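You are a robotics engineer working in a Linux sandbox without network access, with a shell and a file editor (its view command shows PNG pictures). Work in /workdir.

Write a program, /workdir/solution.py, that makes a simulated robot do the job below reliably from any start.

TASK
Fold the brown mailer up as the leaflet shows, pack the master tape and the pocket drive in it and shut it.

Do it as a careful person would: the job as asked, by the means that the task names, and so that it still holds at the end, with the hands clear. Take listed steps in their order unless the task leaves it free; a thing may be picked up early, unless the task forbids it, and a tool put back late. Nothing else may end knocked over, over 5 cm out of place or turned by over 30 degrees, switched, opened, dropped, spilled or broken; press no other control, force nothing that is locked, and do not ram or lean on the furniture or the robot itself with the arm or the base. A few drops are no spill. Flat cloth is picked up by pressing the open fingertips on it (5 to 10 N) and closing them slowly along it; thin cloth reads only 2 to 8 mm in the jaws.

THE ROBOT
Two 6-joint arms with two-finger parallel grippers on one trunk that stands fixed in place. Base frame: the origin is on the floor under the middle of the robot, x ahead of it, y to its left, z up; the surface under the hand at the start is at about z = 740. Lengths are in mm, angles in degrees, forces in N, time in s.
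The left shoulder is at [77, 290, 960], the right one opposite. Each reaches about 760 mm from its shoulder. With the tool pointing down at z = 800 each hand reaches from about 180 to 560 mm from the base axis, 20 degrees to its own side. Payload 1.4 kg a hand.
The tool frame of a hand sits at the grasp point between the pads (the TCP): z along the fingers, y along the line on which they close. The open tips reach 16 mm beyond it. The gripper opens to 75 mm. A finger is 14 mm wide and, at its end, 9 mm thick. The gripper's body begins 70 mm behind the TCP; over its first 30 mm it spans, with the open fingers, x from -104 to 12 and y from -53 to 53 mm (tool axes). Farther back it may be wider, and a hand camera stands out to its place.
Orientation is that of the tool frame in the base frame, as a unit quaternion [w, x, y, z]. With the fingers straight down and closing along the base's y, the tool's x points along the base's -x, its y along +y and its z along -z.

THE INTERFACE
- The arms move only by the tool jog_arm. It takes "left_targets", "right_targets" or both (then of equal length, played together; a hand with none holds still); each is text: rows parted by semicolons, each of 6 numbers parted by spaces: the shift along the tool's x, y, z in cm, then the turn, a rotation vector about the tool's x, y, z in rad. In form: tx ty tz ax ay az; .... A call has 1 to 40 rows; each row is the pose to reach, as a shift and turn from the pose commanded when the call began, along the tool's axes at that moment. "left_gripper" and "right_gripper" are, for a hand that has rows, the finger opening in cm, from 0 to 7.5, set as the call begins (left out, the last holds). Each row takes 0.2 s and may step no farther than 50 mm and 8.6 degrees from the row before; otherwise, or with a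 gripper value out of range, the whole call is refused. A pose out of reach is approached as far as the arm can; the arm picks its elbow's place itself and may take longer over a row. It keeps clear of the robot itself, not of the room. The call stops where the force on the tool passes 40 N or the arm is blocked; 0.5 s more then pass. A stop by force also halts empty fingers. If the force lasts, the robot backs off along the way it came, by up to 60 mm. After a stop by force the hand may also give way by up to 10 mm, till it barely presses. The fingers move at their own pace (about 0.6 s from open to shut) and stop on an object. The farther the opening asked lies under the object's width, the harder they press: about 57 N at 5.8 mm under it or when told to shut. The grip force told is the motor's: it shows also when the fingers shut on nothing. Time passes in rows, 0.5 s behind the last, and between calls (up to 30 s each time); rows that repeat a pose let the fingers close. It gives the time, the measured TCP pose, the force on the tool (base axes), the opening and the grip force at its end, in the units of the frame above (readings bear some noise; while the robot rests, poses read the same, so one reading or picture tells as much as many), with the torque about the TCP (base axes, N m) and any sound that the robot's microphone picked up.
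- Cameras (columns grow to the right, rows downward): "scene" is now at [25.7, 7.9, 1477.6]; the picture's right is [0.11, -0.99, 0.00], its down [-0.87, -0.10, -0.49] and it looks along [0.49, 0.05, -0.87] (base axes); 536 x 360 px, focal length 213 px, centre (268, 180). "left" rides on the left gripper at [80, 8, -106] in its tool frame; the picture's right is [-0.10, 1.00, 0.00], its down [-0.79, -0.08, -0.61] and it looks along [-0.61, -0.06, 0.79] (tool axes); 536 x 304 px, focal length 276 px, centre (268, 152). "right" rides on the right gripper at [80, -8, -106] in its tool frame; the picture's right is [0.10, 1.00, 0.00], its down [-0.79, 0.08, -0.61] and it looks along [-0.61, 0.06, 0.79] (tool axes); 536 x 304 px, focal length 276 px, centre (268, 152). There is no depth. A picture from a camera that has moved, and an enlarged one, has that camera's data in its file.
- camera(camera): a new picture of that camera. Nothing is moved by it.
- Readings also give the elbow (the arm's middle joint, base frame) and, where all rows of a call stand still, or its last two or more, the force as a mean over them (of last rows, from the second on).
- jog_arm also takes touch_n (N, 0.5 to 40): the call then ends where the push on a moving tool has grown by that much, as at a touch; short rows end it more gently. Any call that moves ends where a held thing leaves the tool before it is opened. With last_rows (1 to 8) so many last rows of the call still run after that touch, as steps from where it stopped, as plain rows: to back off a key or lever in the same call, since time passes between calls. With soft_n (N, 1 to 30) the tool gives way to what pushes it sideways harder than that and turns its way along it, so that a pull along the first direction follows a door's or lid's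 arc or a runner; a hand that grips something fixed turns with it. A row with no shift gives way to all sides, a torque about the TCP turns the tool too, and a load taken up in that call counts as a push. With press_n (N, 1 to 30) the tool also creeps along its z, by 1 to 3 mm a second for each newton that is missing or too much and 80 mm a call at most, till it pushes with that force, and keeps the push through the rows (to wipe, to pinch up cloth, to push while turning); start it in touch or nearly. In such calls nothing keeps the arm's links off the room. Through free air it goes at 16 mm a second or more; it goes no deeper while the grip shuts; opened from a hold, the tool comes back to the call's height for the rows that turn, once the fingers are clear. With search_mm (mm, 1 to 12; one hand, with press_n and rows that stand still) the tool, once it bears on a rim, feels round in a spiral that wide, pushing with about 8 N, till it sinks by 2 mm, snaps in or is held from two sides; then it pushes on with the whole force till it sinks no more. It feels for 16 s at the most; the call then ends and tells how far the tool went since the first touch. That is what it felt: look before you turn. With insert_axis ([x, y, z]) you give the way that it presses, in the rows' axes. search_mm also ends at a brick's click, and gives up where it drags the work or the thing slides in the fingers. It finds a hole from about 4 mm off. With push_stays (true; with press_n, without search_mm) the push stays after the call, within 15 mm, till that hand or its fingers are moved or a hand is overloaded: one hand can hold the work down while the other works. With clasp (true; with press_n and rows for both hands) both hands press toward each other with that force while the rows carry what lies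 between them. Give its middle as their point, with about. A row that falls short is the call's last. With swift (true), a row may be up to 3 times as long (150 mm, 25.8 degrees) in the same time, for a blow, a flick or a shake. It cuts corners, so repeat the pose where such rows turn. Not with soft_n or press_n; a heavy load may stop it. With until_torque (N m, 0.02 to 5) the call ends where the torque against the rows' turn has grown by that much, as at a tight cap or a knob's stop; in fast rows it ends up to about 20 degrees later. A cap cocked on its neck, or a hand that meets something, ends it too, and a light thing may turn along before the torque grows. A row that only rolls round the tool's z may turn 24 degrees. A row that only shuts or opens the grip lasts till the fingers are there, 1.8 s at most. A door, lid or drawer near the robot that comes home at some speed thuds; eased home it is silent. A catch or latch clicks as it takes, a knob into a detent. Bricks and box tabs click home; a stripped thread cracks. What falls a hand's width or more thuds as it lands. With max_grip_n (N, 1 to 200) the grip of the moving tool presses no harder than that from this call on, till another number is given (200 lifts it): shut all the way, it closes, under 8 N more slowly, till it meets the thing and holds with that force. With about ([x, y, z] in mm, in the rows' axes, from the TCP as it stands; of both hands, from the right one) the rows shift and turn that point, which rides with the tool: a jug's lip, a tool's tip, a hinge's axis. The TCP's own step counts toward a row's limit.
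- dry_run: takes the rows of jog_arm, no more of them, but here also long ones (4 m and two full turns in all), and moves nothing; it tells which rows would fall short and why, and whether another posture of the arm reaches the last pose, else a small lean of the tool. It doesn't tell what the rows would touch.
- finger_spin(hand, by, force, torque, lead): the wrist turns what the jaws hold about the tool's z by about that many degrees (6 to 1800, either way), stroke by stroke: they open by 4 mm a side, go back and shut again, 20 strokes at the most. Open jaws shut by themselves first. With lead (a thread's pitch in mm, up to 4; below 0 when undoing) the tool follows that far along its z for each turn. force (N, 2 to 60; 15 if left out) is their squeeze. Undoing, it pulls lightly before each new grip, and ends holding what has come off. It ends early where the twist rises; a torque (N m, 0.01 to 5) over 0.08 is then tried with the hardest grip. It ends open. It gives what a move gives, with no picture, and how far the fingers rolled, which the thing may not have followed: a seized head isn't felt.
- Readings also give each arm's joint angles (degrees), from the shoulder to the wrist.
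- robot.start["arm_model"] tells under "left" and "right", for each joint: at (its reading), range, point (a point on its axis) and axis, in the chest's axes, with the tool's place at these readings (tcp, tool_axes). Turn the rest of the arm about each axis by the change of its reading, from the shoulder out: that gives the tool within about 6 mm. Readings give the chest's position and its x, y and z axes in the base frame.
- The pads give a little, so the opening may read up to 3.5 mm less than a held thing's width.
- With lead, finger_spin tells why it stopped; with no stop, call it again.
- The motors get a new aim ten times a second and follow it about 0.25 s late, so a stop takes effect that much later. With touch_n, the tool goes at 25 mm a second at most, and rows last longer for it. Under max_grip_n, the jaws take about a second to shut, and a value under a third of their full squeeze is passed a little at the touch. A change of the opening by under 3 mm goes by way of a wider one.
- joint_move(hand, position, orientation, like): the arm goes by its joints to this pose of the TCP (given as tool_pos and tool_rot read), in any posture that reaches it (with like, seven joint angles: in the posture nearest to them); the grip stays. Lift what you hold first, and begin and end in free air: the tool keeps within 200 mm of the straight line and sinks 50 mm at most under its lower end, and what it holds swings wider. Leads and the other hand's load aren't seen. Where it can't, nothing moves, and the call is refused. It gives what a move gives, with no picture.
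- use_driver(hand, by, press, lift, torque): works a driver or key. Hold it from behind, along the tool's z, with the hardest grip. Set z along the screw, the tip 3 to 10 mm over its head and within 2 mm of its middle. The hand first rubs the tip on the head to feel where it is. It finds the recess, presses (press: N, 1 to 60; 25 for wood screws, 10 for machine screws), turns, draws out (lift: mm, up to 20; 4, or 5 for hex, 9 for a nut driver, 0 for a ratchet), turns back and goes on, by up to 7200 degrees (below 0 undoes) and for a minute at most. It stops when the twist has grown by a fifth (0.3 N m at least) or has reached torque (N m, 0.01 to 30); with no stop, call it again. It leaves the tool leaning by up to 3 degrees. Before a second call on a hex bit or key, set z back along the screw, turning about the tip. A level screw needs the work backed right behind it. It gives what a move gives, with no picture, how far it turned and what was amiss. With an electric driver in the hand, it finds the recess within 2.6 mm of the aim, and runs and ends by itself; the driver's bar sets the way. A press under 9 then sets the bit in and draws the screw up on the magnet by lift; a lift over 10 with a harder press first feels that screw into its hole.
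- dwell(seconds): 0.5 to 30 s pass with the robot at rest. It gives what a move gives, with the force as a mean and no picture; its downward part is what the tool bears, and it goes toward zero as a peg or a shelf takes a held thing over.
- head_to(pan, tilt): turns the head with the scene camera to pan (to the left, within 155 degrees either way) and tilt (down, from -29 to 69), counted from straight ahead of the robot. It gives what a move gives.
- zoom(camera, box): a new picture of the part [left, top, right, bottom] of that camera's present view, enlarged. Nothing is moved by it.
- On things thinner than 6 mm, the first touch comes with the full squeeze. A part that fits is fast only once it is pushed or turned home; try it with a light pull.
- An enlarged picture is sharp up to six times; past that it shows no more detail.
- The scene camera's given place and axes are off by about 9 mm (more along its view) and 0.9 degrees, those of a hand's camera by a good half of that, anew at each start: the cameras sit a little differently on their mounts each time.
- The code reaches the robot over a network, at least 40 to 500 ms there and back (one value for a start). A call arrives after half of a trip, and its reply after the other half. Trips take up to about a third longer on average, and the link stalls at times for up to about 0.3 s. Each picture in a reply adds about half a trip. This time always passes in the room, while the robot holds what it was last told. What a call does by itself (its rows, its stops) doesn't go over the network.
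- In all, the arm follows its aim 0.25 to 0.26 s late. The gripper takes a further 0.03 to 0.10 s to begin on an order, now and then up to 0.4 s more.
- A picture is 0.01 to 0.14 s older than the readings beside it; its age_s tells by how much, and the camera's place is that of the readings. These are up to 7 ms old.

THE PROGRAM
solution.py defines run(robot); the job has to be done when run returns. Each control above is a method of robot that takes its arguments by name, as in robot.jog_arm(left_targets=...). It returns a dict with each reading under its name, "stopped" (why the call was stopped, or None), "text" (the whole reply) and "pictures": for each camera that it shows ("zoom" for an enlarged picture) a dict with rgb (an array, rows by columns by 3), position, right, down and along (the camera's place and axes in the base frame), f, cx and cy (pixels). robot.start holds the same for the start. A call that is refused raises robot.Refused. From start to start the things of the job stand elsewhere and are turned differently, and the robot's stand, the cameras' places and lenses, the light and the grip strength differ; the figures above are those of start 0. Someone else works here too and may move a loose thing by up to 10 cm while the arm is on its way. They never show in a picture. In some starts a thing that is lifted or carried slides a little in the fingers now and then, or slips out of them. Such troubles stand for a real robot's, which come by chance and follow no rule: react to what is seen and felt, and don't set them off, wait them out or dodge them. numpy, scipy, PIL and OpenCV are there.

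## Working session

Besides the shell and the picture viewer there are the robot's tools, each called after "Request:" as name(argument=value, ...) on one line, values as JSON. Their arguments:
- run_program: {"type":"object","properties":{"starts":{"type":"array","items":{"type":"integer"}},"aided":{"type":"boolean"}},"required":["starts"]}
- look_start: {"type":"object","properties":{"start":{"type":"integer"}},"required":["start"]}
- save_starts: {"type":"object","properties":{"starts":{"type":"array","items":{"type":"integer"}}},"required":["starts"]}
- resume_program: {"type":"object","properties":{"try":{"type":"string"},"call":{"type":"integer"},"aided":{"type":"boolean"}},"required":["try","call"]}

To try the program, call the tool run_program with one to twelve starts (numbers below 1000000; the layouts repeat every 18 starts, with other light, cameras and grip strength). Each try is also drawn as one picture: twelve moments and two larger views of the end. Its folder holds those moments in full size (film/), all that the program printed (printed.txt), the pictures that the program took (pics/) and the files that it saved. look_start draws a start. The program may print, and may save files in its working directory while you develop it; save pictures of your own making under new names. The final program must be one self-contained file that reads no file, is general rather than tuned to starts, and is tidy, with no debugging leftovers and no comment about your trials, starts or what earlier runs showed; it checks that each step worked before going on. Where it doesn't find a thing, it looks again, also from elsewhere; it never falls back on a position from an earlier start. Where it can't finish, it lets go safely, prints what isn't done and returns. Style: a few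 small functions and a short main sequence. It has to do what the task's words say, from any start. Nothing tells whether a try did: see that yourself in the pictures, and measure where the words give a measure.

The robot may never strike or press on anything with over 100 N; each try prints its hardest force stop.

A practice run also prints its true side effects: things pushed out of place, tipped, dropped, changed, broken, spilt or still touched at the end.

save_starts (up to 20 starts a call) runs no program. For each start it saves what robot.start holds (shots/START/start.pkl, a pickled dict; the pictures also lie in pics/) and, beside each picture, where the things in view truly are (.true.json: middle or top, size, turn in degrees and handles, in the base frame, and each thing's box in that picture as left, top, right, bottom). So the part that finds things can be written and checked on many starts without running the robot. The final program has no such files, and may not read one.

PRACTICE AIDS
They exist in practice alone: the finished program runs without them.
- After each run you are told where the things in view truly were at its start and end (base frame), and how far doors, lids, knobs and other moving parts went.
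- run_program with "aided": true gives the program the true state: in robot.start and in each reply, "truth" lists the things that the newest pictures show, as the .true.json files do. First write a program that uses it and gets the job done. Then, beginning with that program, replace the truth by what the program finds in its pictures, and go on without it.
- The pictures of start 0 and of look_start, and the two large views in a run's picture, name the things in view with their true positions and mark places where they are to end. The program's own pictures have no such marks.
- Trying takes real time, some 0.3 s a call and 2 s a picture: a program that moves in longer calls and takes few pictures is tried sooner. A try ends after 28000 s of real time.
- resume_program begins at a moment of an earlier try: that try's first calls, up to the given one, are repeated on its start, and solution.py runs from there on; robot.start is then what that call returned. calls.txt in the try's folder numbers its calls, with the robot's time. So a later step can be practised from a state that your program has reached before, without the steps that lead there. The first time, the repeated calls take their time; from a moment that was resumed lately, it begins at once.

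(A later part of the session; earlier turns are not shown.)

```bash
cd /workdir && cat src/p_lid.py src/m_job.py
```

```text
def fold_wing(job, side):
    """Pushes a wing round with the front finger and pinches it flat against the lid. The hand then holds the lid."""
    name, R, opening = NAME[side] + ' lid wing', hand(side, 74, 0, 90), 52
    names = 'bw l ' + ini(name)

    def behind(angle, gap=5, force=0):
        frame = panel_frames({**job.angle, name: angle})[name]
        return by_finger(side, frame((side * 106, 155, -1.5 - gap)), R, opening, force * frame.R @ Z)
    start = job.angle[name]
    job.go(side, at(behind(start, 22)[0](-45 * Z) - 60 * Y + 15 * Z, R), at(behind(start, 22)[0](-45 * Z), R), speed=200, grip=opening)
    job.go(side, behind(start, 22))
    for a, b in ((start, 45), (55, 95), (105, 135)):
        job.go(side, *[behind(a, force=np.interp(a - start, [0, 15], [0, 4])) for a in np.linspace(a, b, 4)], speed=45)
        report(job, 'wing %d' % b, names, side, -side)
    job.gripping.add(side)
    if not 6 < job.hands.grip(side, 7) < 16:
        raise Failed('the fingers missed the ' + name)
    report(job, 'pinch', names, side, -side)
    job.go(side, at(behind(168)[0].p - (opening - 10) / 2 * Y, R))
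    job.go(side, at(job.now(side).p, R, -11 * Z))
    report(job, 'hold', names, side, -side)
    job.angle[name] = 95


TUCKED = 112  # bent so far, the tuck flap just passes the front wall and keeps most of its spring


def fold_tuck(job):
    """Pushes the tuck flap over with the front finger, and brings the other finger against the lid."""
    opening = 54

    def behind(angle, gap=0, force=0):
        frame = panel_frames({**job.angle, 'tuck flap': angle})['tuck flap']
        R = turn(X, np.interp(angle, [40, TUCKED], [0, -30])) @ hand(1, 55, 0, 90)
        return by_finger(1, frame((22, 246, -gap - np.interp(angle, [0, 60], [6.5, 10]))), R, opening, force * frame.R @ Z)
    first = behind(0, 18)[0]
    job.go(1, at(first(-85 * Z) - 70 * Y, first.R), at(first(-85 * Z), first.R), speed=200, grip=opening)
    job.go(1, at(first.p, first.R))
    for a, b in ((0, 40), (50, 80), (90, TUCKED)):
        job.go(1, *[behind(a, force=np.interp(a, [0, 15], [0, 6])) for a in np.linspace(a, b, 4)], speed=45)
        report(job, 'tuck %d' % b, 'bw l tf', 1, -1)
    job.hands.grip(1, 36)
    report(job, 'straddle', 'bw l tf', 1, -1)


def lid_frame(angle):
    return panel_frames({'back wall': 89, 'lid': angle})['lid']


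def on_lid(angle):
    """The force that shuts the lid and neither tips nor slides the mailer."""
    return lid_frame(angle).R @ vec(0, -min(7, 2.6 / np.tan(np.radians(max(angle, 1)))), 2.6)


def shut_lid(job):
    grasp = lid_frame(0).inverse() @ job.now(1)
    job.go(1, at(job.now(1).p, job.now(1).R, -7 * Z))
    lift_off(job, -1)
    make_way(job, -1)
    report(job, 'free', 'bw l tf llw rlw', 1)
    for a, b in ((8, 24), (32, 48), (52, 58), (62, 70)):
        job.go(1, *[(lid_frame(a) @ grasp, on_lid(a)) for a in np.linspace(a, b, 3)], speed=50)
        report(job, 'lid %d' % b, 'fw bw l tf llw rlw', 1)
    opening = 48
    spot = grasp((0, -22, -4))

    def press(angle, slant, force):
        R = turn(X, slant) @ hand(1, 50, 0, 90)
        return at(lid_frame(angle)(spot) + R @ (0, opening / 2 + 4, 4), R, force * lid_frame(angle).R @ Z)
    job.go(1, press(72, 15, 2.6), press(76, 0, 3), speed=40, grip=opening)
    report(job, 'let go', 'fw bw l tf llw rlw', 1)
    job.go(1, press(84, -5, 5), press(92, -10, 9), speed=40)
    report(job, 'home', 'fw bw l tf llw rlw', 1)
    job.hands.dwell(10)
    job.go(1, press(90, -10, 0), at(press(90, -10, 0)[0].p + 70 * Z, press(90, -10, 0)[0].R), speed=40)
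    report(job, 'shut', 'fw bw l tf llw rlw', 1)


SHOULDER_PLATE = vec(100, 0, 850) + CUBE * (78, 400, 3)


class Job:
    """The robot, and what it knows of the mailer."""

    def __init__(self, robot):
        self.robot = robot
        self.hands = Hands(robot)
        self.box = Frame((380, 0, 740), turn(Z, -90))
        self.angle = dict.fromkeys(list(PANELS)[1:], 0.)
        self.items = {}  # the frame under the middle of each item
        self.gripping = set()  # the hands that grip the mailer
        self.scene = None  # the latest whole picture of the scene camera
        self.scene_mount = Frame()  # from where that camera is told to sit to where it does
        self.views = {side: [] for side in NAME}  # the hands' views of the flat blank

    def go(self, side, *way, **options):
        return self.hands.move({side: way}, self.box, **options)

    def both(self, ways, **options):
        return self.hands.move(ways, self.box, **options)

    def now(self, side):
        return self.box.inverse() @ self.hands.arm[side].true_pose()

    def scene_picture(self, around=None):
        """A picture of the whole scene, or one enlarged to show these points."""
        if around is None:
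            picture = self.scene = Picture(self.hands.note(self.robot.camera(camera='scene'))['pictures']['scene'])
        else:
            pixels, size = self.scene.project(self.scene.camera.inverse()(around)), vec(536, 360)
            half = size * np.clip(((pixels.max(axis=0) - pixels.min(axis=0)) / size).max(), 1 / 6, 1) / 2
            middle = np.clip((pixels.max(axis=0) + pixels.min(axis=0)) / 2, half, size - half)
            reply = self.robot.zoom(camera='scene', box=np.r_[middle - half, middle + half].tolist())
            picture = Picture(self.hands.note(reply)['pictures']['zoom'])
        picture.camera = picture.camera @ self.scene_mount
        picture.block([SHOULDER_PLATE, *self.hands.arm[1].parts(), *self.hands.arm[-1].parts()])
        return picture

    def hand_picture(self, side):
        arm = self.hands.arm[side]
        picture = Picture(self.hands.note(self.robot.camera(camera=arm.name))['pictures'][arm.name])
        picture.camera = arm.true_pose() @ arm.pose.inverse() @ picture.camera @ arm.mount
        picture.block(arm.fingers() + self.hands.arm[-side].parts())
        return picture

    def panels(self, box=None, angle=None):
        return [(box or self.box) @ frame for frame in panel_frames(angle or self.angle).values()]

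    def close_up(self, margin=25, changes=({},)):
        """An enlarged picture of the mailer, wide enough for it with each of these changes of its angles."""
        points = [frame(np.insert(panel[3], 2, 0, axis=1)) for change in changes
                  for frame, panel in zip(self.panels(angle={**self.angle, **change}), PANELS.values())]
        return self.scene_picture((np.concatenate(points)[:, None] + CUBE * (margin, margin, 0)).reshape(-1, 3))


def shifted(box, values):
    """The mailer's frame after a slide and a turn on the table."""
    return box @ Frame((values[0], values[1], 0), turn(Z, values[2]))


def look_for_blank(job):
    """Finds the flat blank anywhere on the table, and gives the close-up of it."""
    job.box = find_blank(job.scene_picture(), job.box.p[2])
    picture = job.close_up()
    values, edges = fit(picture, lambda v: picture.seen(job.panels(shifted(job.box, v))), np.zeros(3), vec(20, 20, 5), (14, 8, 4, 2))
    job.box = shifted(job.box, values)
    if (edges.weight > .25).mean() < .4:
        raise Failed('the flat mailer is not to be seen')
    return picture


VIEWS = [((40, -20, 130), 15, 0, 0), ((20, 0, 80), 35, 0, 0), ((40, -20, 90), 25, 0, 75), ((70, -60, 90), 0, 25, 30), ((90, -70, 80), 0, -12, -15)]


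def view_blank(job, side):
    """Notes where a hand's camera truly is, by its picture of the flat blank."""
    arm, picture = job.hands.arm[side], job.hand_picture(side)
    frames = picture.seen(job.panels())
    try:
        values = vec(0, 0, 0, *aim_camera(picture, frames))
        values, edges = fit(picture, lambda v: [nudge(v) @ f for f in frames], values, vec(15, 15, 15, 5, 5, 5), (20, 14, 10, 6, 3, 2))
    except Failed:
        return
    told = arm.true_pose().inverse() @ picture.camera @ arm.mount.inverse()
    found = (edges.weight > .25)
    say('view', side, len(found), found.mean().round(2), values)
    if found.sum() > 70 and found.mean() > .55:
        job.views[side].append((picture, arm.q - FLEX * arm.trail(), told, job.box.inverse() @ picture.camera @ nudge(values).inverse()))


def calibrate(job):
    """Finds the errors of both arms' joints and of all three cameras' mounts from the views of the blank."""
    apex = vec(4.7, 39.9, 0) * [(1, 1, 1), (1, -1, 1)]
    tips = {}
    for side, views in job.views.items():
        if len(views) < 3:
            raise Failed('the %s hand does not see the mailer' % NAME[side])
        picture, _, told, _ = views[0]
        tips[side] = find_fingertips([view[0] for view in views], picture.project(told.inverse()(apex)))

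    def misses(values):
        box, rows = shifted(Frame(values[3] * Z) @ job.box, values), []
        for side, own in zip(NAME, values[4:].reshape(2, -1)):
            offset, mount, shift = np.split(own, (6, 12))
            for picture, q, told, seen in job.views[side]:
                hand_by_eye = box @ seen @ (told @ nudge(mount)).inverse()
                gap = (Frame(shift) @ job.hands.arm[side].links(q + np.radians(offset))[0]).inverse() @ hand_by_eye
                rows += [gap.p, 3 * np.degrees(rotvec(gap.R))]
            rows += list(2 * (picture.project((told @ nudge(mount)).inverse()(apex)) - tips[side]))
        return np.concatenate(rows)

    values, spread = np.zeros(34), np.r_[15, 15, 1.5, 2, [.6, .5, .6, 3, 2, 2, 4, 4, 6, .35, .35, .35, 12, 12, 5] * 2]
    for tolerance in (30, 8, 3):
        values = adjust(misses, values, spread, tolerance, .6)
    say('calibrated', values, 'rms', np.sqrt(np.mean(misses(values) ** 2)).round(2))
    for side, own in zip(NAME, values[4:].reshape(2, -1)):
        arm = job.hands.arm[side]
        arm.offset, arm.mount, arm.shift = np.radians(own[:6]), nudge(own[6:12]), own[12:]
        arm.aim = arm.true_pose()
    return shifted(Frame(values[3] * Z) @ job.box, values)


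def learn_errors(job):
    """Shows the flat blank to both hands' cameras, and sets the arms and the scene camera right by it."""
    before = job.box
    stand = Frame(np.clip(job.box(MIDDLE), (320, -60, 0), (400, 110, 2000)), turn(Z, -90))
    job.views = {side: [] for side in NAME}
    for side in NAME:
        for point, *stance in VIEWS:
            job.hands.move({side: [at(vec(*point) * (side, 1, 1), hand(side, *stance))] * 3}, stand, speed=200, grip=75)
            view_blank(job, side)
        make_way(job, side)
    picture = look_for_blank(job)
    if before.gap(job.box)[0] > 3:
        return False
    frames, true_box = picture.seen(job.panels()), calibrate(job)
    edges = Edges(picture, frames)
    edges.match(frames, 2)
    job.box = true_box
    frames = picture.seen(job.panels())
    values = np.zeros(6)
    for tolerance in (30, 5, 1):
        values = adjust(lambda v: edges.misses([nudge(v) @ f for f in frames]), values, vec(7, 7, 10, .7, .7, .7), tolerance)
    job.scene_mount = job.scene_mount @ nudge(values).inverse()
    say('scene', values)
    return True


def make_way(job, *sides):
    """Takes hands out of the scene camera's sight of the table."""
    job.hands.move({side: [at((side * 270, -70, 190), hand(side, out=20, roll=30))] for side in sides},
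                   Frame((380, 0, job.box.p[2]), turn(Z, -90)), speed=220)
    job.hands.recover()


def family(names):
    """The numbers of these panels and of all that hang on them."""
    names = set(names)
    for name, panel in PANELS.items():
        if panel[0] in names:
            names.add(name)
    return [i for i, name in enumerate(PANELS) if name in names]


def search_place(job, picture, unsure, reach):
    """Slides and turns the model on the table till the panels whose angles are known lie on the picture."""
    slides = np.mgrid[-reach:reach + 1:4, -reach:reach + 1:4].reshape(2, -1).T
    best = (-1,)
    for yaw in np.arange(-(reach // 8), reach // 8 + 1) * 3:
        frames = [picture.seen(job.panels(shifted(job.box, (*slide, yaw)))) for slide in ((0, 0), (1, 0), (0, 1))]
        edges = Edges(picture, frames[0])
        edges.keep(~np.isin(edges.panel, family(unsure)))
        drift = np.stack([edges.pixels(f) - edges.pixels(frames[0]) for f in frames[1:]], axis=1)
        score = edges.score(frames[0], slides @ drift, 2.5).sum(axis=0)
        best = max(best, (score.max(), *slides[score.argmax()], yaw))
    job.box = shifted(job.box, best[1:])


def search_angle(job, picture, name, angles, unsure):
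    """Tries the angles for one crease and keeps the one that suits the picture best."""
    def merit(angle):
        frames = picture.seen(job.panels(angle={**job.angle, name: angle}))
        edges = Edges(picture, frames)
        edges.keep(~np.isin(edges.panel, family(unsure)))
        return (edges.score(frames, np.linspace(-2, 2, 3)[:, None] * edges.normal[:, None], 1.2).max(axis=1) - .5).sum()
    job.angle[name] = max(angles, key=merit)


def look(job, unsure=None, reach=24):
    """Measures the mailer's place and all its angles. Unsure gives a range for those that may have changed much."""
    unsure = unsure or {}
    picture = job.close_up(reach + 20, [{name: ends[i] for name, ends in unsure.items()} for i in (0, 1)])
    measure(job, picture, unsure, reach)
    looked(job, picture)
    if job.fit < .7 and reach < 100:
        look(job, unsure, 112)


def measure(job, picture, unsure, reach):
    search_place(job, picture, unsure, reach)
    for i, (name, (low, high)) in enumerate(unsure.items()):
        search_angle(job, picture, name, np.arange(low, high + 1, 2 if name == 'back wall' else 4), list(unsure)[i + 1:])
    names, start = list(job.angle), vec(*job.angle.values())

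    def frames_for(values):
        return picture.seen(job.panels(shifted(job.box, values), dict(zip(names, start + values[3:]))))
    spread = np.r_[4, 4, 2, np.where(np.abs(start) > 3, 5., 1.5)]
    values, edges = fit(picture, frames_for, np.zeros(len(spread)), spread, (8, 5, 3))
    job.box, job.angle = shifted(job.box, values), dict(zip(names, start + values[3:]))
    job.fit = (edges.weight > .25).mean()
```

```bash
cd /workdir && cat src/b_model.py src/o_items.py src/o_place.py src/x_dev.py
```

```text
def flip(points, sx=1, sy=1):
    return [(x * sx, y * sy) for x, y in points]


def whole(half):
    return half + flip(half, -1)[::-1]


def blank():
    """Each panel of the mailer: its parent, a point of its crease, the crease's axis and its flat outline."""
    ear = [(80, 55), (123, 55), (127, 59), (127, 94), (102, 109), (80, 110.4)]
    wing = [(72, 115), (79, 116), (90, 120.5), (99, 126.5), (107, 134), (116, 145), (124, 157), (124, 187.5), (72, 205.5)]
    notch = [(11 * cos(a), 11 * sin(a) - 112.3) for a in (0, 30, 60, 90)]
    panels = {'floor': (None, (0, 0), X, whole([(80, -51.5), (83.3, -51.5), (83.3, 51.5), (80, 51.5)])),
              'front wall': ('floor', (0, -51.5), -X, whole([(80, -51.5), (80, -112.3)] + notch)),
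              'back wall': ('floor', (0, 51.5), X, whole([(80, 51.5), (80, 112.3)])),
              'lid': ('back wall', (0, 112.3), X, whole([(72, 112.3), (72, 212.3)])),
              'tuck flap': ('lid', (0, 212.3), X, whole([(67.5, 212.3), (67.5, 251), (65.5, 259), (60, 265), (52, 267)]))}
    for side, name in NAME.items():
        for part, parent, outline in (
                ('front ear', 'front wall', flip(ear, 1, -1)), ('back ear', 'back wall', ear), ('lid wing', 'lid', wing),
                ('outer wall', 'floor', [(83.3, -51.5), (89, -53), (144.3, -53), (144.3, 53), (89, 53), (83.3, 51.5)]),
                ('wall top', name + ' outer wall', [(144.3, -49), (151.1, -49), (151.1, 49), (144.3, 49)]),
                ('inner wall', name + ' wall top', [(151.1, -49), (209.5, -45.5), (209.5, 45.5), (151.1, 49)])):
            panels[name + ' ' + part] = (parent, (side * outline[0][0], 0), -side * Y, flip(outline, side))
    return panels


PANELS = blank()
SLOTS = [flip([(74, -11), (78.5, -11), (78.5, 11), (74, 11)], side) for side in NAME]
GRID = vec(220, 120)  # the flat blank is drawn in half millimetres from this far left and in front of the origin


def draw_blank():
    labels = np.full((800, 880), -1, np.int16)
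    for label, outline in [*enumerate(p[3] for p in PANELS.values()), *((-1, slot) for slot in SLOTS)]:
        cv2.fillPoly(labels, [np.int32((outline + GRID) * 32)], label, shift=4)
    return labels


LABELS = draw_blank()


def panel_at(flat):
    """The number of the panel at each point of the flat blank, or -1."""
    u, v = np.clip(np.nan_to_num((flat[..., :2] + GRID) * 2 + .5), 0, (879, 799)).astype(int).T
    return LABELS[v, u].T


def along_outline(outline, step):
    """Points along an outline, with their outward normals."""
    outline = np.array(outline, float)
    outline = outline if cv2.contourArea(np.float32(outline), True) > 0 else outline[::-1]
    for a, b in zip(outline, np.roll(outline, -1, axis=0)):
        length = np.linalg.norm(b - a)
        count = round(length / step)
        for i in range(count):
            yield vec(*(a + (b - a) * (i + .5) / count), 0), vec(b[1] - a[1], a[0] - b[0], 0) / length


def panel_edges():
    """Points round the panels: their panels, places, outward normals and the panels beyond them (-1 at a cut edge)."""
    edges = [(i, p, n, panel_at(p + 1.2 * n)) for i, panel in enumerate(PANELS.values()) for p, n in along_outline(panel[3], 4)]
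    edges += [(0, p, -n, -1) for slot in SLOTS for p, n in along_outline(slot, 2.2)]
    return [np.array(column) for column in zip(*edges)]


EDGE_PANEL, EDGE_POINT, EDGE_NORMAL, EDGE_BEYOND = panel_edges()
CUT = EDGE_BEYOND < 0


def panel_frames(angle):
    """For each panel, the frame that takes its flat middle plane to its place in the folded mailer."""
    frames = {None: Frame(1.5 * Z)}
    for name, (parent, point, axis, _) in PANELS.items():
        R, point = turn(axis, angle.get(name, 0)), vec(*point, 0)
        frames[name] = frames[parent] @ Frame(point - R @ point, R)
    return {name: frames[name] for name in PANELS}


def hidden(points, eye, frames):
    """Which of the points a panel hides from the eye."""
    behind = np.zeros(len(points), bool)
    for label, frame in enumerate(frames):
        start, end = frame.inverse()(eye), frame.inverse()(points)
        for height in (-1.2, 1.2):
            share = (start[2] - height) / (start[2] - end[:, 2] + 1e-9)
            behind |= (share > 0) & (share < 1) & (panel_at(start + share[:, None] * (end - start)) == label) \
                & ((1 - share) * np.linalg.norm(end - start, axis=1) > 1.5)
    return behind


ITEMS = {'master tape': vec(80, 58, 17), 'pocket drive': vec(88, 46, 16)}


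def from_shoulder(job, points):
    return np.asarray(points)[..., :2] - job.hands.arm[1].points[0, :2]


def reaching(job, point):
    """How the right hand stands to press on a point: it leans toward its shoulder when far, and away when near."""
    x, y = from_shoulder(job, point)
    near = np.interp(np.hypot(x, y), [150, 290, 400, 650], [-25, 0, 0, 48])
    return turn(vec(y, -x, 0) / np.hypot(x, y), near) @ turn(Z, -90) @ hand(1, -15, 0, 90)


def slide_item(job, name, goal):
    """Presses shut fingers on an item and slides it over the table."""
    start = job.items[name](ITEMS[name] * Z)
    path = np.linspace(start, (*goal, job.box.p[2] + ITEMS[name][2]), 12)
    R, heading = reaching(job, start), (path[-1] - start) / np.linalg.norm(path[-1] - start)
    job.hands.move({1: [at(start + 70 * Z - 30 * R[:, 2], R), at(start + 16 * Z, R)]}, speed=220, grip=0)
    job.hands.move({1: [at(start, R), at(start, R, -7 * Z), at(start, R, -7 * Z)]}, speed=50)
    job.hands.move({1: [at(point, reaching(job, point), 7 * (SLIDING * heading - Z)) for point in path]}, speed=110)
    report(job, 'slid ' + name, '', 1)
    lift_off(job, 1)


def grasp_stance(job, item):
    """How the right hand can stand to grip an item across its width, or None."""
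    arm = job.hands.arm[1]
    for out in (0, 12, -12, 24):
        for grasp in (item, item @ Frame(R=turn(Z, 180))):
            q, miss = arm.solve(grasp @ Frame(60 * Z, hand(1, out, 0, 90)), arm.q)
            if miss < 1 and np.minimum(q - arm.limits[0], arm.limits[1] - q).min() > .1:
                return grasp, out
    return None


def pack_item(job, name, level):
    """Grips an item across its width and lays it in the middle of the mailer at this height."""
    width, depth = ITEMS[name][1], 7
    grasp, out = grasp_stance(job, job.items[name])
    R = hand(1, out, 0, 90)
    job.hands.move({1: [at(120 * Z, R), at(90 * Z, R)]}, grasp, speed=220, grip=75)
    grasp, out = grasp_stance(job, see_item(job, name, job.hand_picture(1)))
    job.hands.move({1: [at(30 * Z, R), at(depth * Z, R)]}, grasp, speed=80)
    job.hands.move({1: [at(depth * Z, R)] * 4}, grasp, grip=0)
    report(job, 'gripped', '', 1)
    if abs(job.hands.arm[1].opening - width) > 5:
        raise Failed('the fingers missed the ' + name)
    job.hands.move({1: [at(100 * Z, R)]}, grasp, speed=120)
    R, place = turn(X, 7) @ R, vec(0, 4, level + depth + 5)
    job.go(1, at((130, -45, 115), R), at((0, -20, 110), R), at((0, -4, 80), R), speed=150)
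    hshot(job, 1)
    job.go(1, at(place, R), speed=60)
    report(job, 'lowered', 'l fw', 1)
    job.go(1, *[at(place, R)] * 2, grip=width + 6)
    hshot(job, 1)
    job.go(1, at(place + (0, -8, 60), R), at((0, -25, 120), R), speed=100)
    report(job, 'packed', 'l fw', 1)


MIDDLE = vec(0, 45, 0)  # the flat blank lies within 230 mm of this point
SLIDING = .42  # friction of card on the table


def placed(job, point, where, yaw):
    """The mailer's frame with this point of it at this place."""
    R = turn(Z, yaw)
    return Frame(vec(*where, job.box.p[2]) - R @ (point * vec(1, 1, 0)), R)


def slide(job, sides, goal, force, extra=1.):
    """Takes the mailer to the goal with hands that press on it or grip it."""
    grasps, start, twist = {side: job.now(side) for side in sides}, job.box, wrap(goal.yaw - job.box.yaw)
    pivot = np.mean([grasp.p for grasp in grasps.values()], axis=0)
    poses = [placed(job, pivot, (start(pivot) + share * (goal(pivot) - start(pivot)))[:2], start.yaw + share * twist)
             for share in np.linspace(0, extra, 9)]
    ways = {}
    for side, grasp in grasps.items():
        path = [pose @ grasp for pose in poses]
        heading = np.gradient([step.p for step in path], axis=0)
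        heading /= np.linalg.norm(heading, axis=1)[:, None] + .3
        ways[side] = [(path[0], -force * Z)] + [(step, force * (SLIDING * h - Z)) for step, h in zip(path, heading)]
    job.hands.move(ways, speed=90)
    job.box = goal


def drag_spots(job, halfway):
    """For each hand, a spot well inside the flat blank and far out on its own side."""
    inside = cv2.erode(np.uint8(LABELS >= 0), np.ones((57, 57)))[::20, ::20]
    spots = np.insert(np.argwhere(inside)[:, ::-1] * 10. - GRID, 2, 0, axis=1)
    ahead, left, _ = (halfway(spots) - (370, halfway(MIDDLE)[1], 0)).T
    return {side: spots[np.argmin(np.abs(left + side * 125) + np.maximum(np.abs(ahead) - 15, 0) * .8)] for side in NAME}


def drag(job, goal):
    """Presses the fingertips of both hands on the flat blank, and slides and turns it."""
    halfway = job.box.toward(goal, .5)
    spots = drag_spots(job, halfway)
    R = {side: turn(Z, -90 - halfway.yaw) @ hand(side, out=28, roll=65) for side in NAME}
    job.both({side: [at(spots[side] + 75 * Z, R[side]), at(spots[side] + 18 * Z, R[side])] for side in NAME}, speed=220, grip=0)
    job.both({side: [at(spots[side] + 2 * Z, R[side])] for side in NAME}, speed=50)
    slide(job, NAME, goal, 6, 1.1)
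    report(job, 'dragged', '', 1, -1)
    lift_off(job, *NAME)
    make_way(job, *NAME)
    look(job, reach=48)


def place_blank(job, where, yaw):
    for _ in range(8):
        twist = wrap(yaw - job.box.yaw)
        if abs(twist) < 6 and np.linalg.norm(job.box(MIDDLE)[:2] - where) < 12:
            return
        drag(job, placed(job, MIDDLE, where, job.box.yaw + np.clip(twist, -48, 48)))


def place_tray(job, where, yaw=-90):
    """Moves the mailer by its front wall."""
    for _ in range(3):
        if abs(wrap(job.box.yaw - yaw)) < 5 and np.linalg.norm(job.box.p[:2] - where) < 12:
            return
        grip_front(job, -1, 28, 10, 0)
        slide(job, [-1], placed(job, np.zeros(3), where, yaw), 0)
        report(job, 'carried', '', -1)
        lift_off(job, -1)
        make_way(job, -1)
        look(job)


# ---- development helpers (truth based)
import pickle
np.set_printoptions(precision=1, suppress=True, linewidth=200)
TRUTH, MARGIN, MARKS, CALLS = {}, {}, {}, [0]
def SIM(r): return type(r).__name__ == 'Sim'
import builtins
def print(*a): builtins.print(*a, file=LOG or None, flush=True)
LOG = None
VAR = 0
def say(*a): print(*a)
def ini(n): return ''.join(w[0] for w in n.split())
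_note = Hands.note
def _dev_note(self, reply):
    CALLS[0] += 1
    for t in TRUTH.values(): t['old'] = 1
    for t in reply.get('truth') or []:
        TRUTH[t['name'].replace('brown mailer ', '')] = dict(t)
    self.last = reply if 'time_s' in reply else getattr(self, 'last', {})
    if reply.get('stopped'): print('STOPPED', reply['stopped'])
    for line in reply['text'].split('\n'):
        if not line.startswith(('time_s', 'left_', 'right_', 'chest', 'head pan', 'stops so', 'stopped', 'picture', 'left joints allow', 'right joints allow')) and line.strip() and not reply.get('pictures'): print('  TEXT#%d' % CALLS[0], line[:330])
    return _note(self, reply)
Hands.note = _dev_note
def _dev_check(self, arm, q, miss):
    m = np.degrees(np.minimum(q - arm.limits[0], arm.limits[1] - q))
    if miss > 1 or m.min() < 3: MARGIN[arm.name] = (round(miss), np.degrees(q).round().tolist())
Hands.check = _dev_check
_loaded = Arm.loaded
def _dev_loaded(self, pose, push, q):
    out = _loaded(self, pose, push, q); t = np.degrees(self.forward(out[1])[1][:3].T @ push / 1000 / STIFFNESS)
    if np.abs(t).max() > 13.5: MARGIN['trail ' + self.name] = max(MARGIN.get('trail ' + self.name, 0), round(np.abs(t).max(), 1))
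    return out
Arm.loaded = _dev_loaded
def tru(k):
    for n, t in TRUTH.items():
        if ini(n) == k and 'now' in t: return '%.0f%s' % (t['now'], '?' if 'old' in t else '')
    return '-'
def report(job, tag, names='', *sides):
    m = TRUTH.get('brown mailer'); r = job.robot
    s = '%-9s #%d t=%.0f ' % (tag, CALLS[0], job.hands.last.get('time_s', 0))
    if m: s += 'box %s %.0f/%s%s ' % (np.round(m['centre']).astype(int), m['yaw'], m['tilt'], '?' if 'old' in m else '')
    s += ' '.join('%s=%s' % (k, tru(k)) for k in names.split())
    for side in sides:
        a = job.hands.arm[side]; s += ' %s %s F %s op %.1f' % (a.name[0].upper(), job.now(side).p, job.box.R.T @ a.force(), a.opening)
    if MARGIN: s += ' LIMIT %s' % MARGIN; MARGIN.clear()
    if SIM(r):
        if getattr(r, 'guard', (99,))[0] < 25: s += ' GUARD %.0f %s' % r.guard
        r.guard = (99, '')
        if r.hits: s += ' HITS ' + ', '.join('%s|%s %.0f' % (*k, v) for k, v in r.hits.items()); r.hits = {}
        if getattr(r, 'near', 0): s += ' NEAR ' + ' '.join('%s|%s' % k + ('' if k[0][2:] == 'f' else ':%.0f' % v) for k, v in sorted(r.near.items())); r.near = {}
        if getattr(r, 'showc', 0): s += ' C ' + ', '.join('%s|%s %.1f' % (*k, v) for k, v in r.contacts().items())
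        if getattr(r, 'auto', 0): r.snap(tag)
    if not (SIM(r) and getattr(r, 'quiet', 0)): print(s)
def looked(job, picture=None):
    m = TRUTH.get('brown mailer')
    s = 'look      #%d fit %.2f box %s %.1f' % (CALLS[0], job.fit, job.box.p, job.box.yaw)
    if m and 'old' not in m: job.off = vec(*(job.box.p[:2] - m['centre'][:2]), job.box.p[2] - 740)
    if m: s += ' err %s %.1f tilt %s' % (job.box.p[:2] - m['centre'][:2], wrap(job.box.yaw - m['yaw']), m['tilt'])
    if not (SIM(job.robot) and getattr(job.robot, 'quiet', 0)): print(s, ' '.join('%s=%.0f(%s)' % (ini(n), a, tru(ini(n))) for n, a in job.angle.items() if abs(a) > 4))
    if picture is not None:
        frames = picture.seen(job.panels()); im = np.uint8(picture.rgb[..., ::-1] * (.8 + .2 * picture.free[..., None]))
        for u, v in Edges(picture, frames).pixels(frames): im[int(round(v)) % 360, int(round(u)) % 536] = (0, 255, 0)
        cv2.imwrite('look%03d.png' % CALLS[0], im)
        pickle.dump((picture.rgb.astype(np.uint8), picture.free.astype(np.uint8), picture.camera.p, picture.camera.R, picture.f, picture.centre, job.box.p, job.box.R, job.angle, {k: dict(v) for k, v in TRUTH.items()}), open('look%03d.pkl' % CALLS[0], 'wb'))
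_hinit = Hands.__init__
def _dev_init(self, robot):
    robot.start.setdefault('arm_model', MODEL)
    robot.start.setdefault('chest position', [0, 0, 960]); robot.start.setdefault('chest axes', np.eye(3))
    global LOG
    if not SIM(robot): LOG = open('log.txt', 'w')
    _hinit(self, robot); self.last = robot.start
Hands.__init__ = _dev_init
def shot(job, point=(0, 0, 30), rad=150):
    if not SIM(job.robot): job.scene_picture(job.box(vec(*point) + CUBE * (rad, rad, 0)))
def hshot(job, side):
    if not SIM(job.robot): keep(job, job.hand_picture(side), 'hand')
def _pack(v): return ('F', v.p.tolist(), v.R.tolist()) if isinstance(v, Frame) else ('A', v.tolist()) if isinstance(v, np.ndarray) else ('D', {k: _pack(x) for k, x in v.items()}) if isinstance(v, dict) else ('V', float(v) if isinstance(v, np.floating) else v)
def _unpack(v): return Frame(*v[1:]) if v[0] == 'F' else np.array(v[1]) if v[0] == 'A' else {k: _unpack(x) for k, x in v[1].items()} if v[0] == 'D' else v[1]
def state(job):
    return _pack(dict(calls=CALLS[0], job={k: v for k, v in vars(job).items() if k not in ('robot', 'hands', 'scene', 'views', 'gripping', 'table')},
                      scene=job.scene and dict(camera=job.scene.camera, f=job.scene.f, centre=job.scene.centre),
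                      arms={s: {k: getattr(a, k) for k in ('sent', 'aim', 'push', 'offset', 'shift', 'mount')} for s, a in job.hands.arm.items()}))
def mark(job, name):
    if SIM(job.robot): pickle.dump((job.robot.save(), state(job)), open(f'/workdir/loc/{name}.pkl', 'wb')); return
    MARKS[name] = state(job); pickle.dump(MARKS, open('marks.pkl', 'wb')); print('MARK', name, CALLS[0])
def resumed(robot, st):
    job = Job(robot); st = _unpack(st); vars(job).update(st['job']); CALLS[0] = st['calls']
    for s, d in st['arms'].items(): vars(job.hands.arm[s]).update(d)
    if st['scene']: job.scene = Picture.__new__(Picture); vars(job.scene).update(st['scene'])
    return job
def see_item(job, name, picture=None):
    if not SIM(job.robot) and picture is None:
        job.scene_picture()
        t = TRUTH[name]; picture = job.scene_picture(vec(*t['centre']) + CUBE * (110, 110, 0))
    t = TRUTH[name]; keep(job, picture, 'item')
    off = vec(0, 0, 0) if SIM(job.robot) else job.off
    job.items[name] = Frame(vec(*t['centre']) - ITEMS[name] * Z / 2 + off, turn(Z, t['yaw'])); say('item', name, t['centre'], t['yaw'], t['tilt'], 'old' in t)
    return job.items[name]
def keep(job, picture, tag):
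    if not SIM(job.robot): pickle.dump((picture.rgb.astype(np.uint8), picture.free.astype(np.uint8), picture.camera.p, picture.camera.R, picture.f, picture.centre, job.box.p, job.box.R, job.angle, {k: dict(v) for k, v in TRUTH.items()}), open('%s%03d.pkl' % (tag, CALLS[0]), 'wb'))
def start_up(robot):
    if STATE: return resumed(robot, STATE)
    if SIM(robot): return resume(robot, os.environ['M']) if 'M' in os.environ else fresh(robot)
    job = Job(robot)
    job.hands.note(robot.head_to(pan=0, tilt=62))
    make_way(job, 1, -1)
    look_for_blank(job)
    learn_errors(job)
    look(job); mark(job, 'cal'); keep(job, job.scene_picture(), 'scene')
    return job
```

```bash
cd /workdir && cat dev/m14.py dev/mk.sh loc/a3.py loc/a1.py loc/t2.py
```

```text
def run(robot):
    global VAR
    VAR = {243.7: 0, 251.5: 1, 245.4: 2, 241.3: 3}[robot.start['pictures']['scene']['f']]
    job = start_up(robot); job.items = {}
    import os; print('VAR', VAR, os.getcwd())
    for name, goal in zip(ITEMS, ((340, -400), (470, -400))):
        for _ in range(2):
            if np.linalg.norm(see_item(job, name).p[:2] - goal) < 35: break
            slide_item(job, name, goal); make_way(job, 1)
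    place_blank(job, (390, 40), -47)
    attempt(job, raise_front, {'front wall': (0, 100)}, lambda: job.angle['front wall'] > 74); mark(job, 'front')
    attempt(job, raise_back, {'back wall': (0, 100), 'left lid wing': (0, 50)}, lambda: job.angle['back wall'] > 66); mark(job, 'back')
    place_tray(job, (378, 25)); mark(job, 'square')
    for side in NAME:
        ears = {'%s %s ear' % (NAME[side], end): (0, 110) for end in ('back', 'front')}
        attempt(job, lambda job: fold_ears(job, side), ears, lambda: min(job.angle[n] for n in ears) > 68, 2); mark(job, 'ears' + NAME[side])
    for side in NAME:
        names = ' '.join(map(ini, side_parts(side))) + ' fw bw'; before = job.hands.clicks; R = hand(side, 0, 32)
        fold_side(job, side)
        def stroke(tag):
            job.go(side, at((side * 80, -10, 38), R), at((side * 80, -10, 38), R), grip=15)
            job.go(side, *[at((side * 80, -10, 38), R)] * 6, grip=0, max_grip_n=5)
            job.go(side, at((side * 80, -10, 24), R, -13 * Z), speed=30, max_grip_n=5); report(job, tag + ' clicks %d' % job.hands.clicks, names, side)
            job.go(side, at(job.now(side).p, R), max_grip_n=200); report(job, 'eased', names, side); hshot(job, side)
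        if job.hands.clicks == before: stroke('stroke')
        lift_off(job, -side); make_way(job, -side); report(job, 'one hand', names, side)
        if job.hands.clicks == before:
            job.go(side, *[at(job.now(side).p, R)] * 3, grip=14)
            Q = hand(-side, 45, 15, 90)
            job.go(-side, at((-side * 70, -90, 110), Q), at((-side * 40, -85, 45), Q), speed=150, grip=0)
            job.go(-side, at((-side * 40, -58, 45), Q, 2 * Y), speed=50); report(job, 'front in', names, side, -side)
            stroke('stroke2')
            job.go(-side, at((-side * 40, -85, 45), Q), at((-side * 70, -90, 110), Q), speed=150); make_way(job, -side)
        job.go(side, *[at(job.now(side).p, R)] * 4, grip=40); report(job, 'open clicks %d' % job.hands.clicks, names, side); hshot(job, side)
        if TRUTH[side_parts(side)[2]]['now'] + TRUTH[side_parts(side)[1]]['now'] < 170: return
        lift_off(job, side); make_way(job, side); job.angle.update(dict.fromkeys(side_parts(side), 90.)); look(job); mark(job, 'side' + NAME[side])
    for name, level in zip(ITEMS, (3, 20)):
        see_item(job, name); pack_item(job, name, level); make_way(job, 1); look(job)
        print(job.box.inverse()(see_item(job, name).p))
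    mark(job, 'packed')
#!/bin/bash
# usage: dev/mk.sh main.py [RUN MARK]  (development build with truth helpers; STATE = the mark of that run)
cd /workdir; (cat src/a_core.py src/b_model.py src/c_see.py dev/model.py src/m_job.py src/x_dev.py src/o_*.py src/p_*.py
if [ -n "$2" ]; then python3 -c "
import pickle,glob,sys
f=sorted(glob.glob('runs/$2*/marks.pkl'))[-1]; s=pickle.load(open(f,'rb'))['$3']; print('STATE =',repr(s)); print('resume',f,s[1]['calls'][1],file=sys.stderr)"; else echo "STATE = None"; fi
cat "$1") > solution.py
python3 dev/names.py
def run(s):
    job=resume(s,'packed'); s.auto=1; look(job)
    grip_lid(job,-1); job.angle.update({'back wall':88,'lid':2}); look(job)
    fold_wing(job,1); lift_off(job,-1); report(job,'off','bw l rlw llw',1)
    fold_wing(job,-1); s.wait(2); lift_off(job,1); report(job,'off','bw l rlw llw',-1); mark(job,'wings')
    fold_tuck(job); mark(job,'tuck'); shut_lid(job)
def run(s):
    global VAR; VAR=1
    job=resume(s,'ears'); s.auto=0; s.preset(row=45,rwt=25,riw=20,low=45,lwt=25,liw=20,fw=(146,86),llw=34); look(job)
    for side in NAME:
        print(fold_side(job,side)); job.hands.grip(side,40); lift_off(job,side,-side); make_way(job,side,-side); look(job); s.snap()
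    mark(job,'tray')
    for name, level in zip(ITEMS, (3, 20)):
        see_item(job, name); pack_item(job, name, level); make_way(job, 1); look(job); s.snap()
    mark(job,'packed')
exec(open('/workdir/loc/h.py').read())
import os
s=Sim(box=eval(os.environ.get("B","(365,12,-48)")),items=((430,-350,0),(540,-350,0)),mu_t=.42); s.auto=1; s.views=eval(os.environ.get("V","[(70,25,(0,30,80),520)]"))
exec(open(sys.argv[1]).read())
try: run(s)
finally: s.sheet()
```

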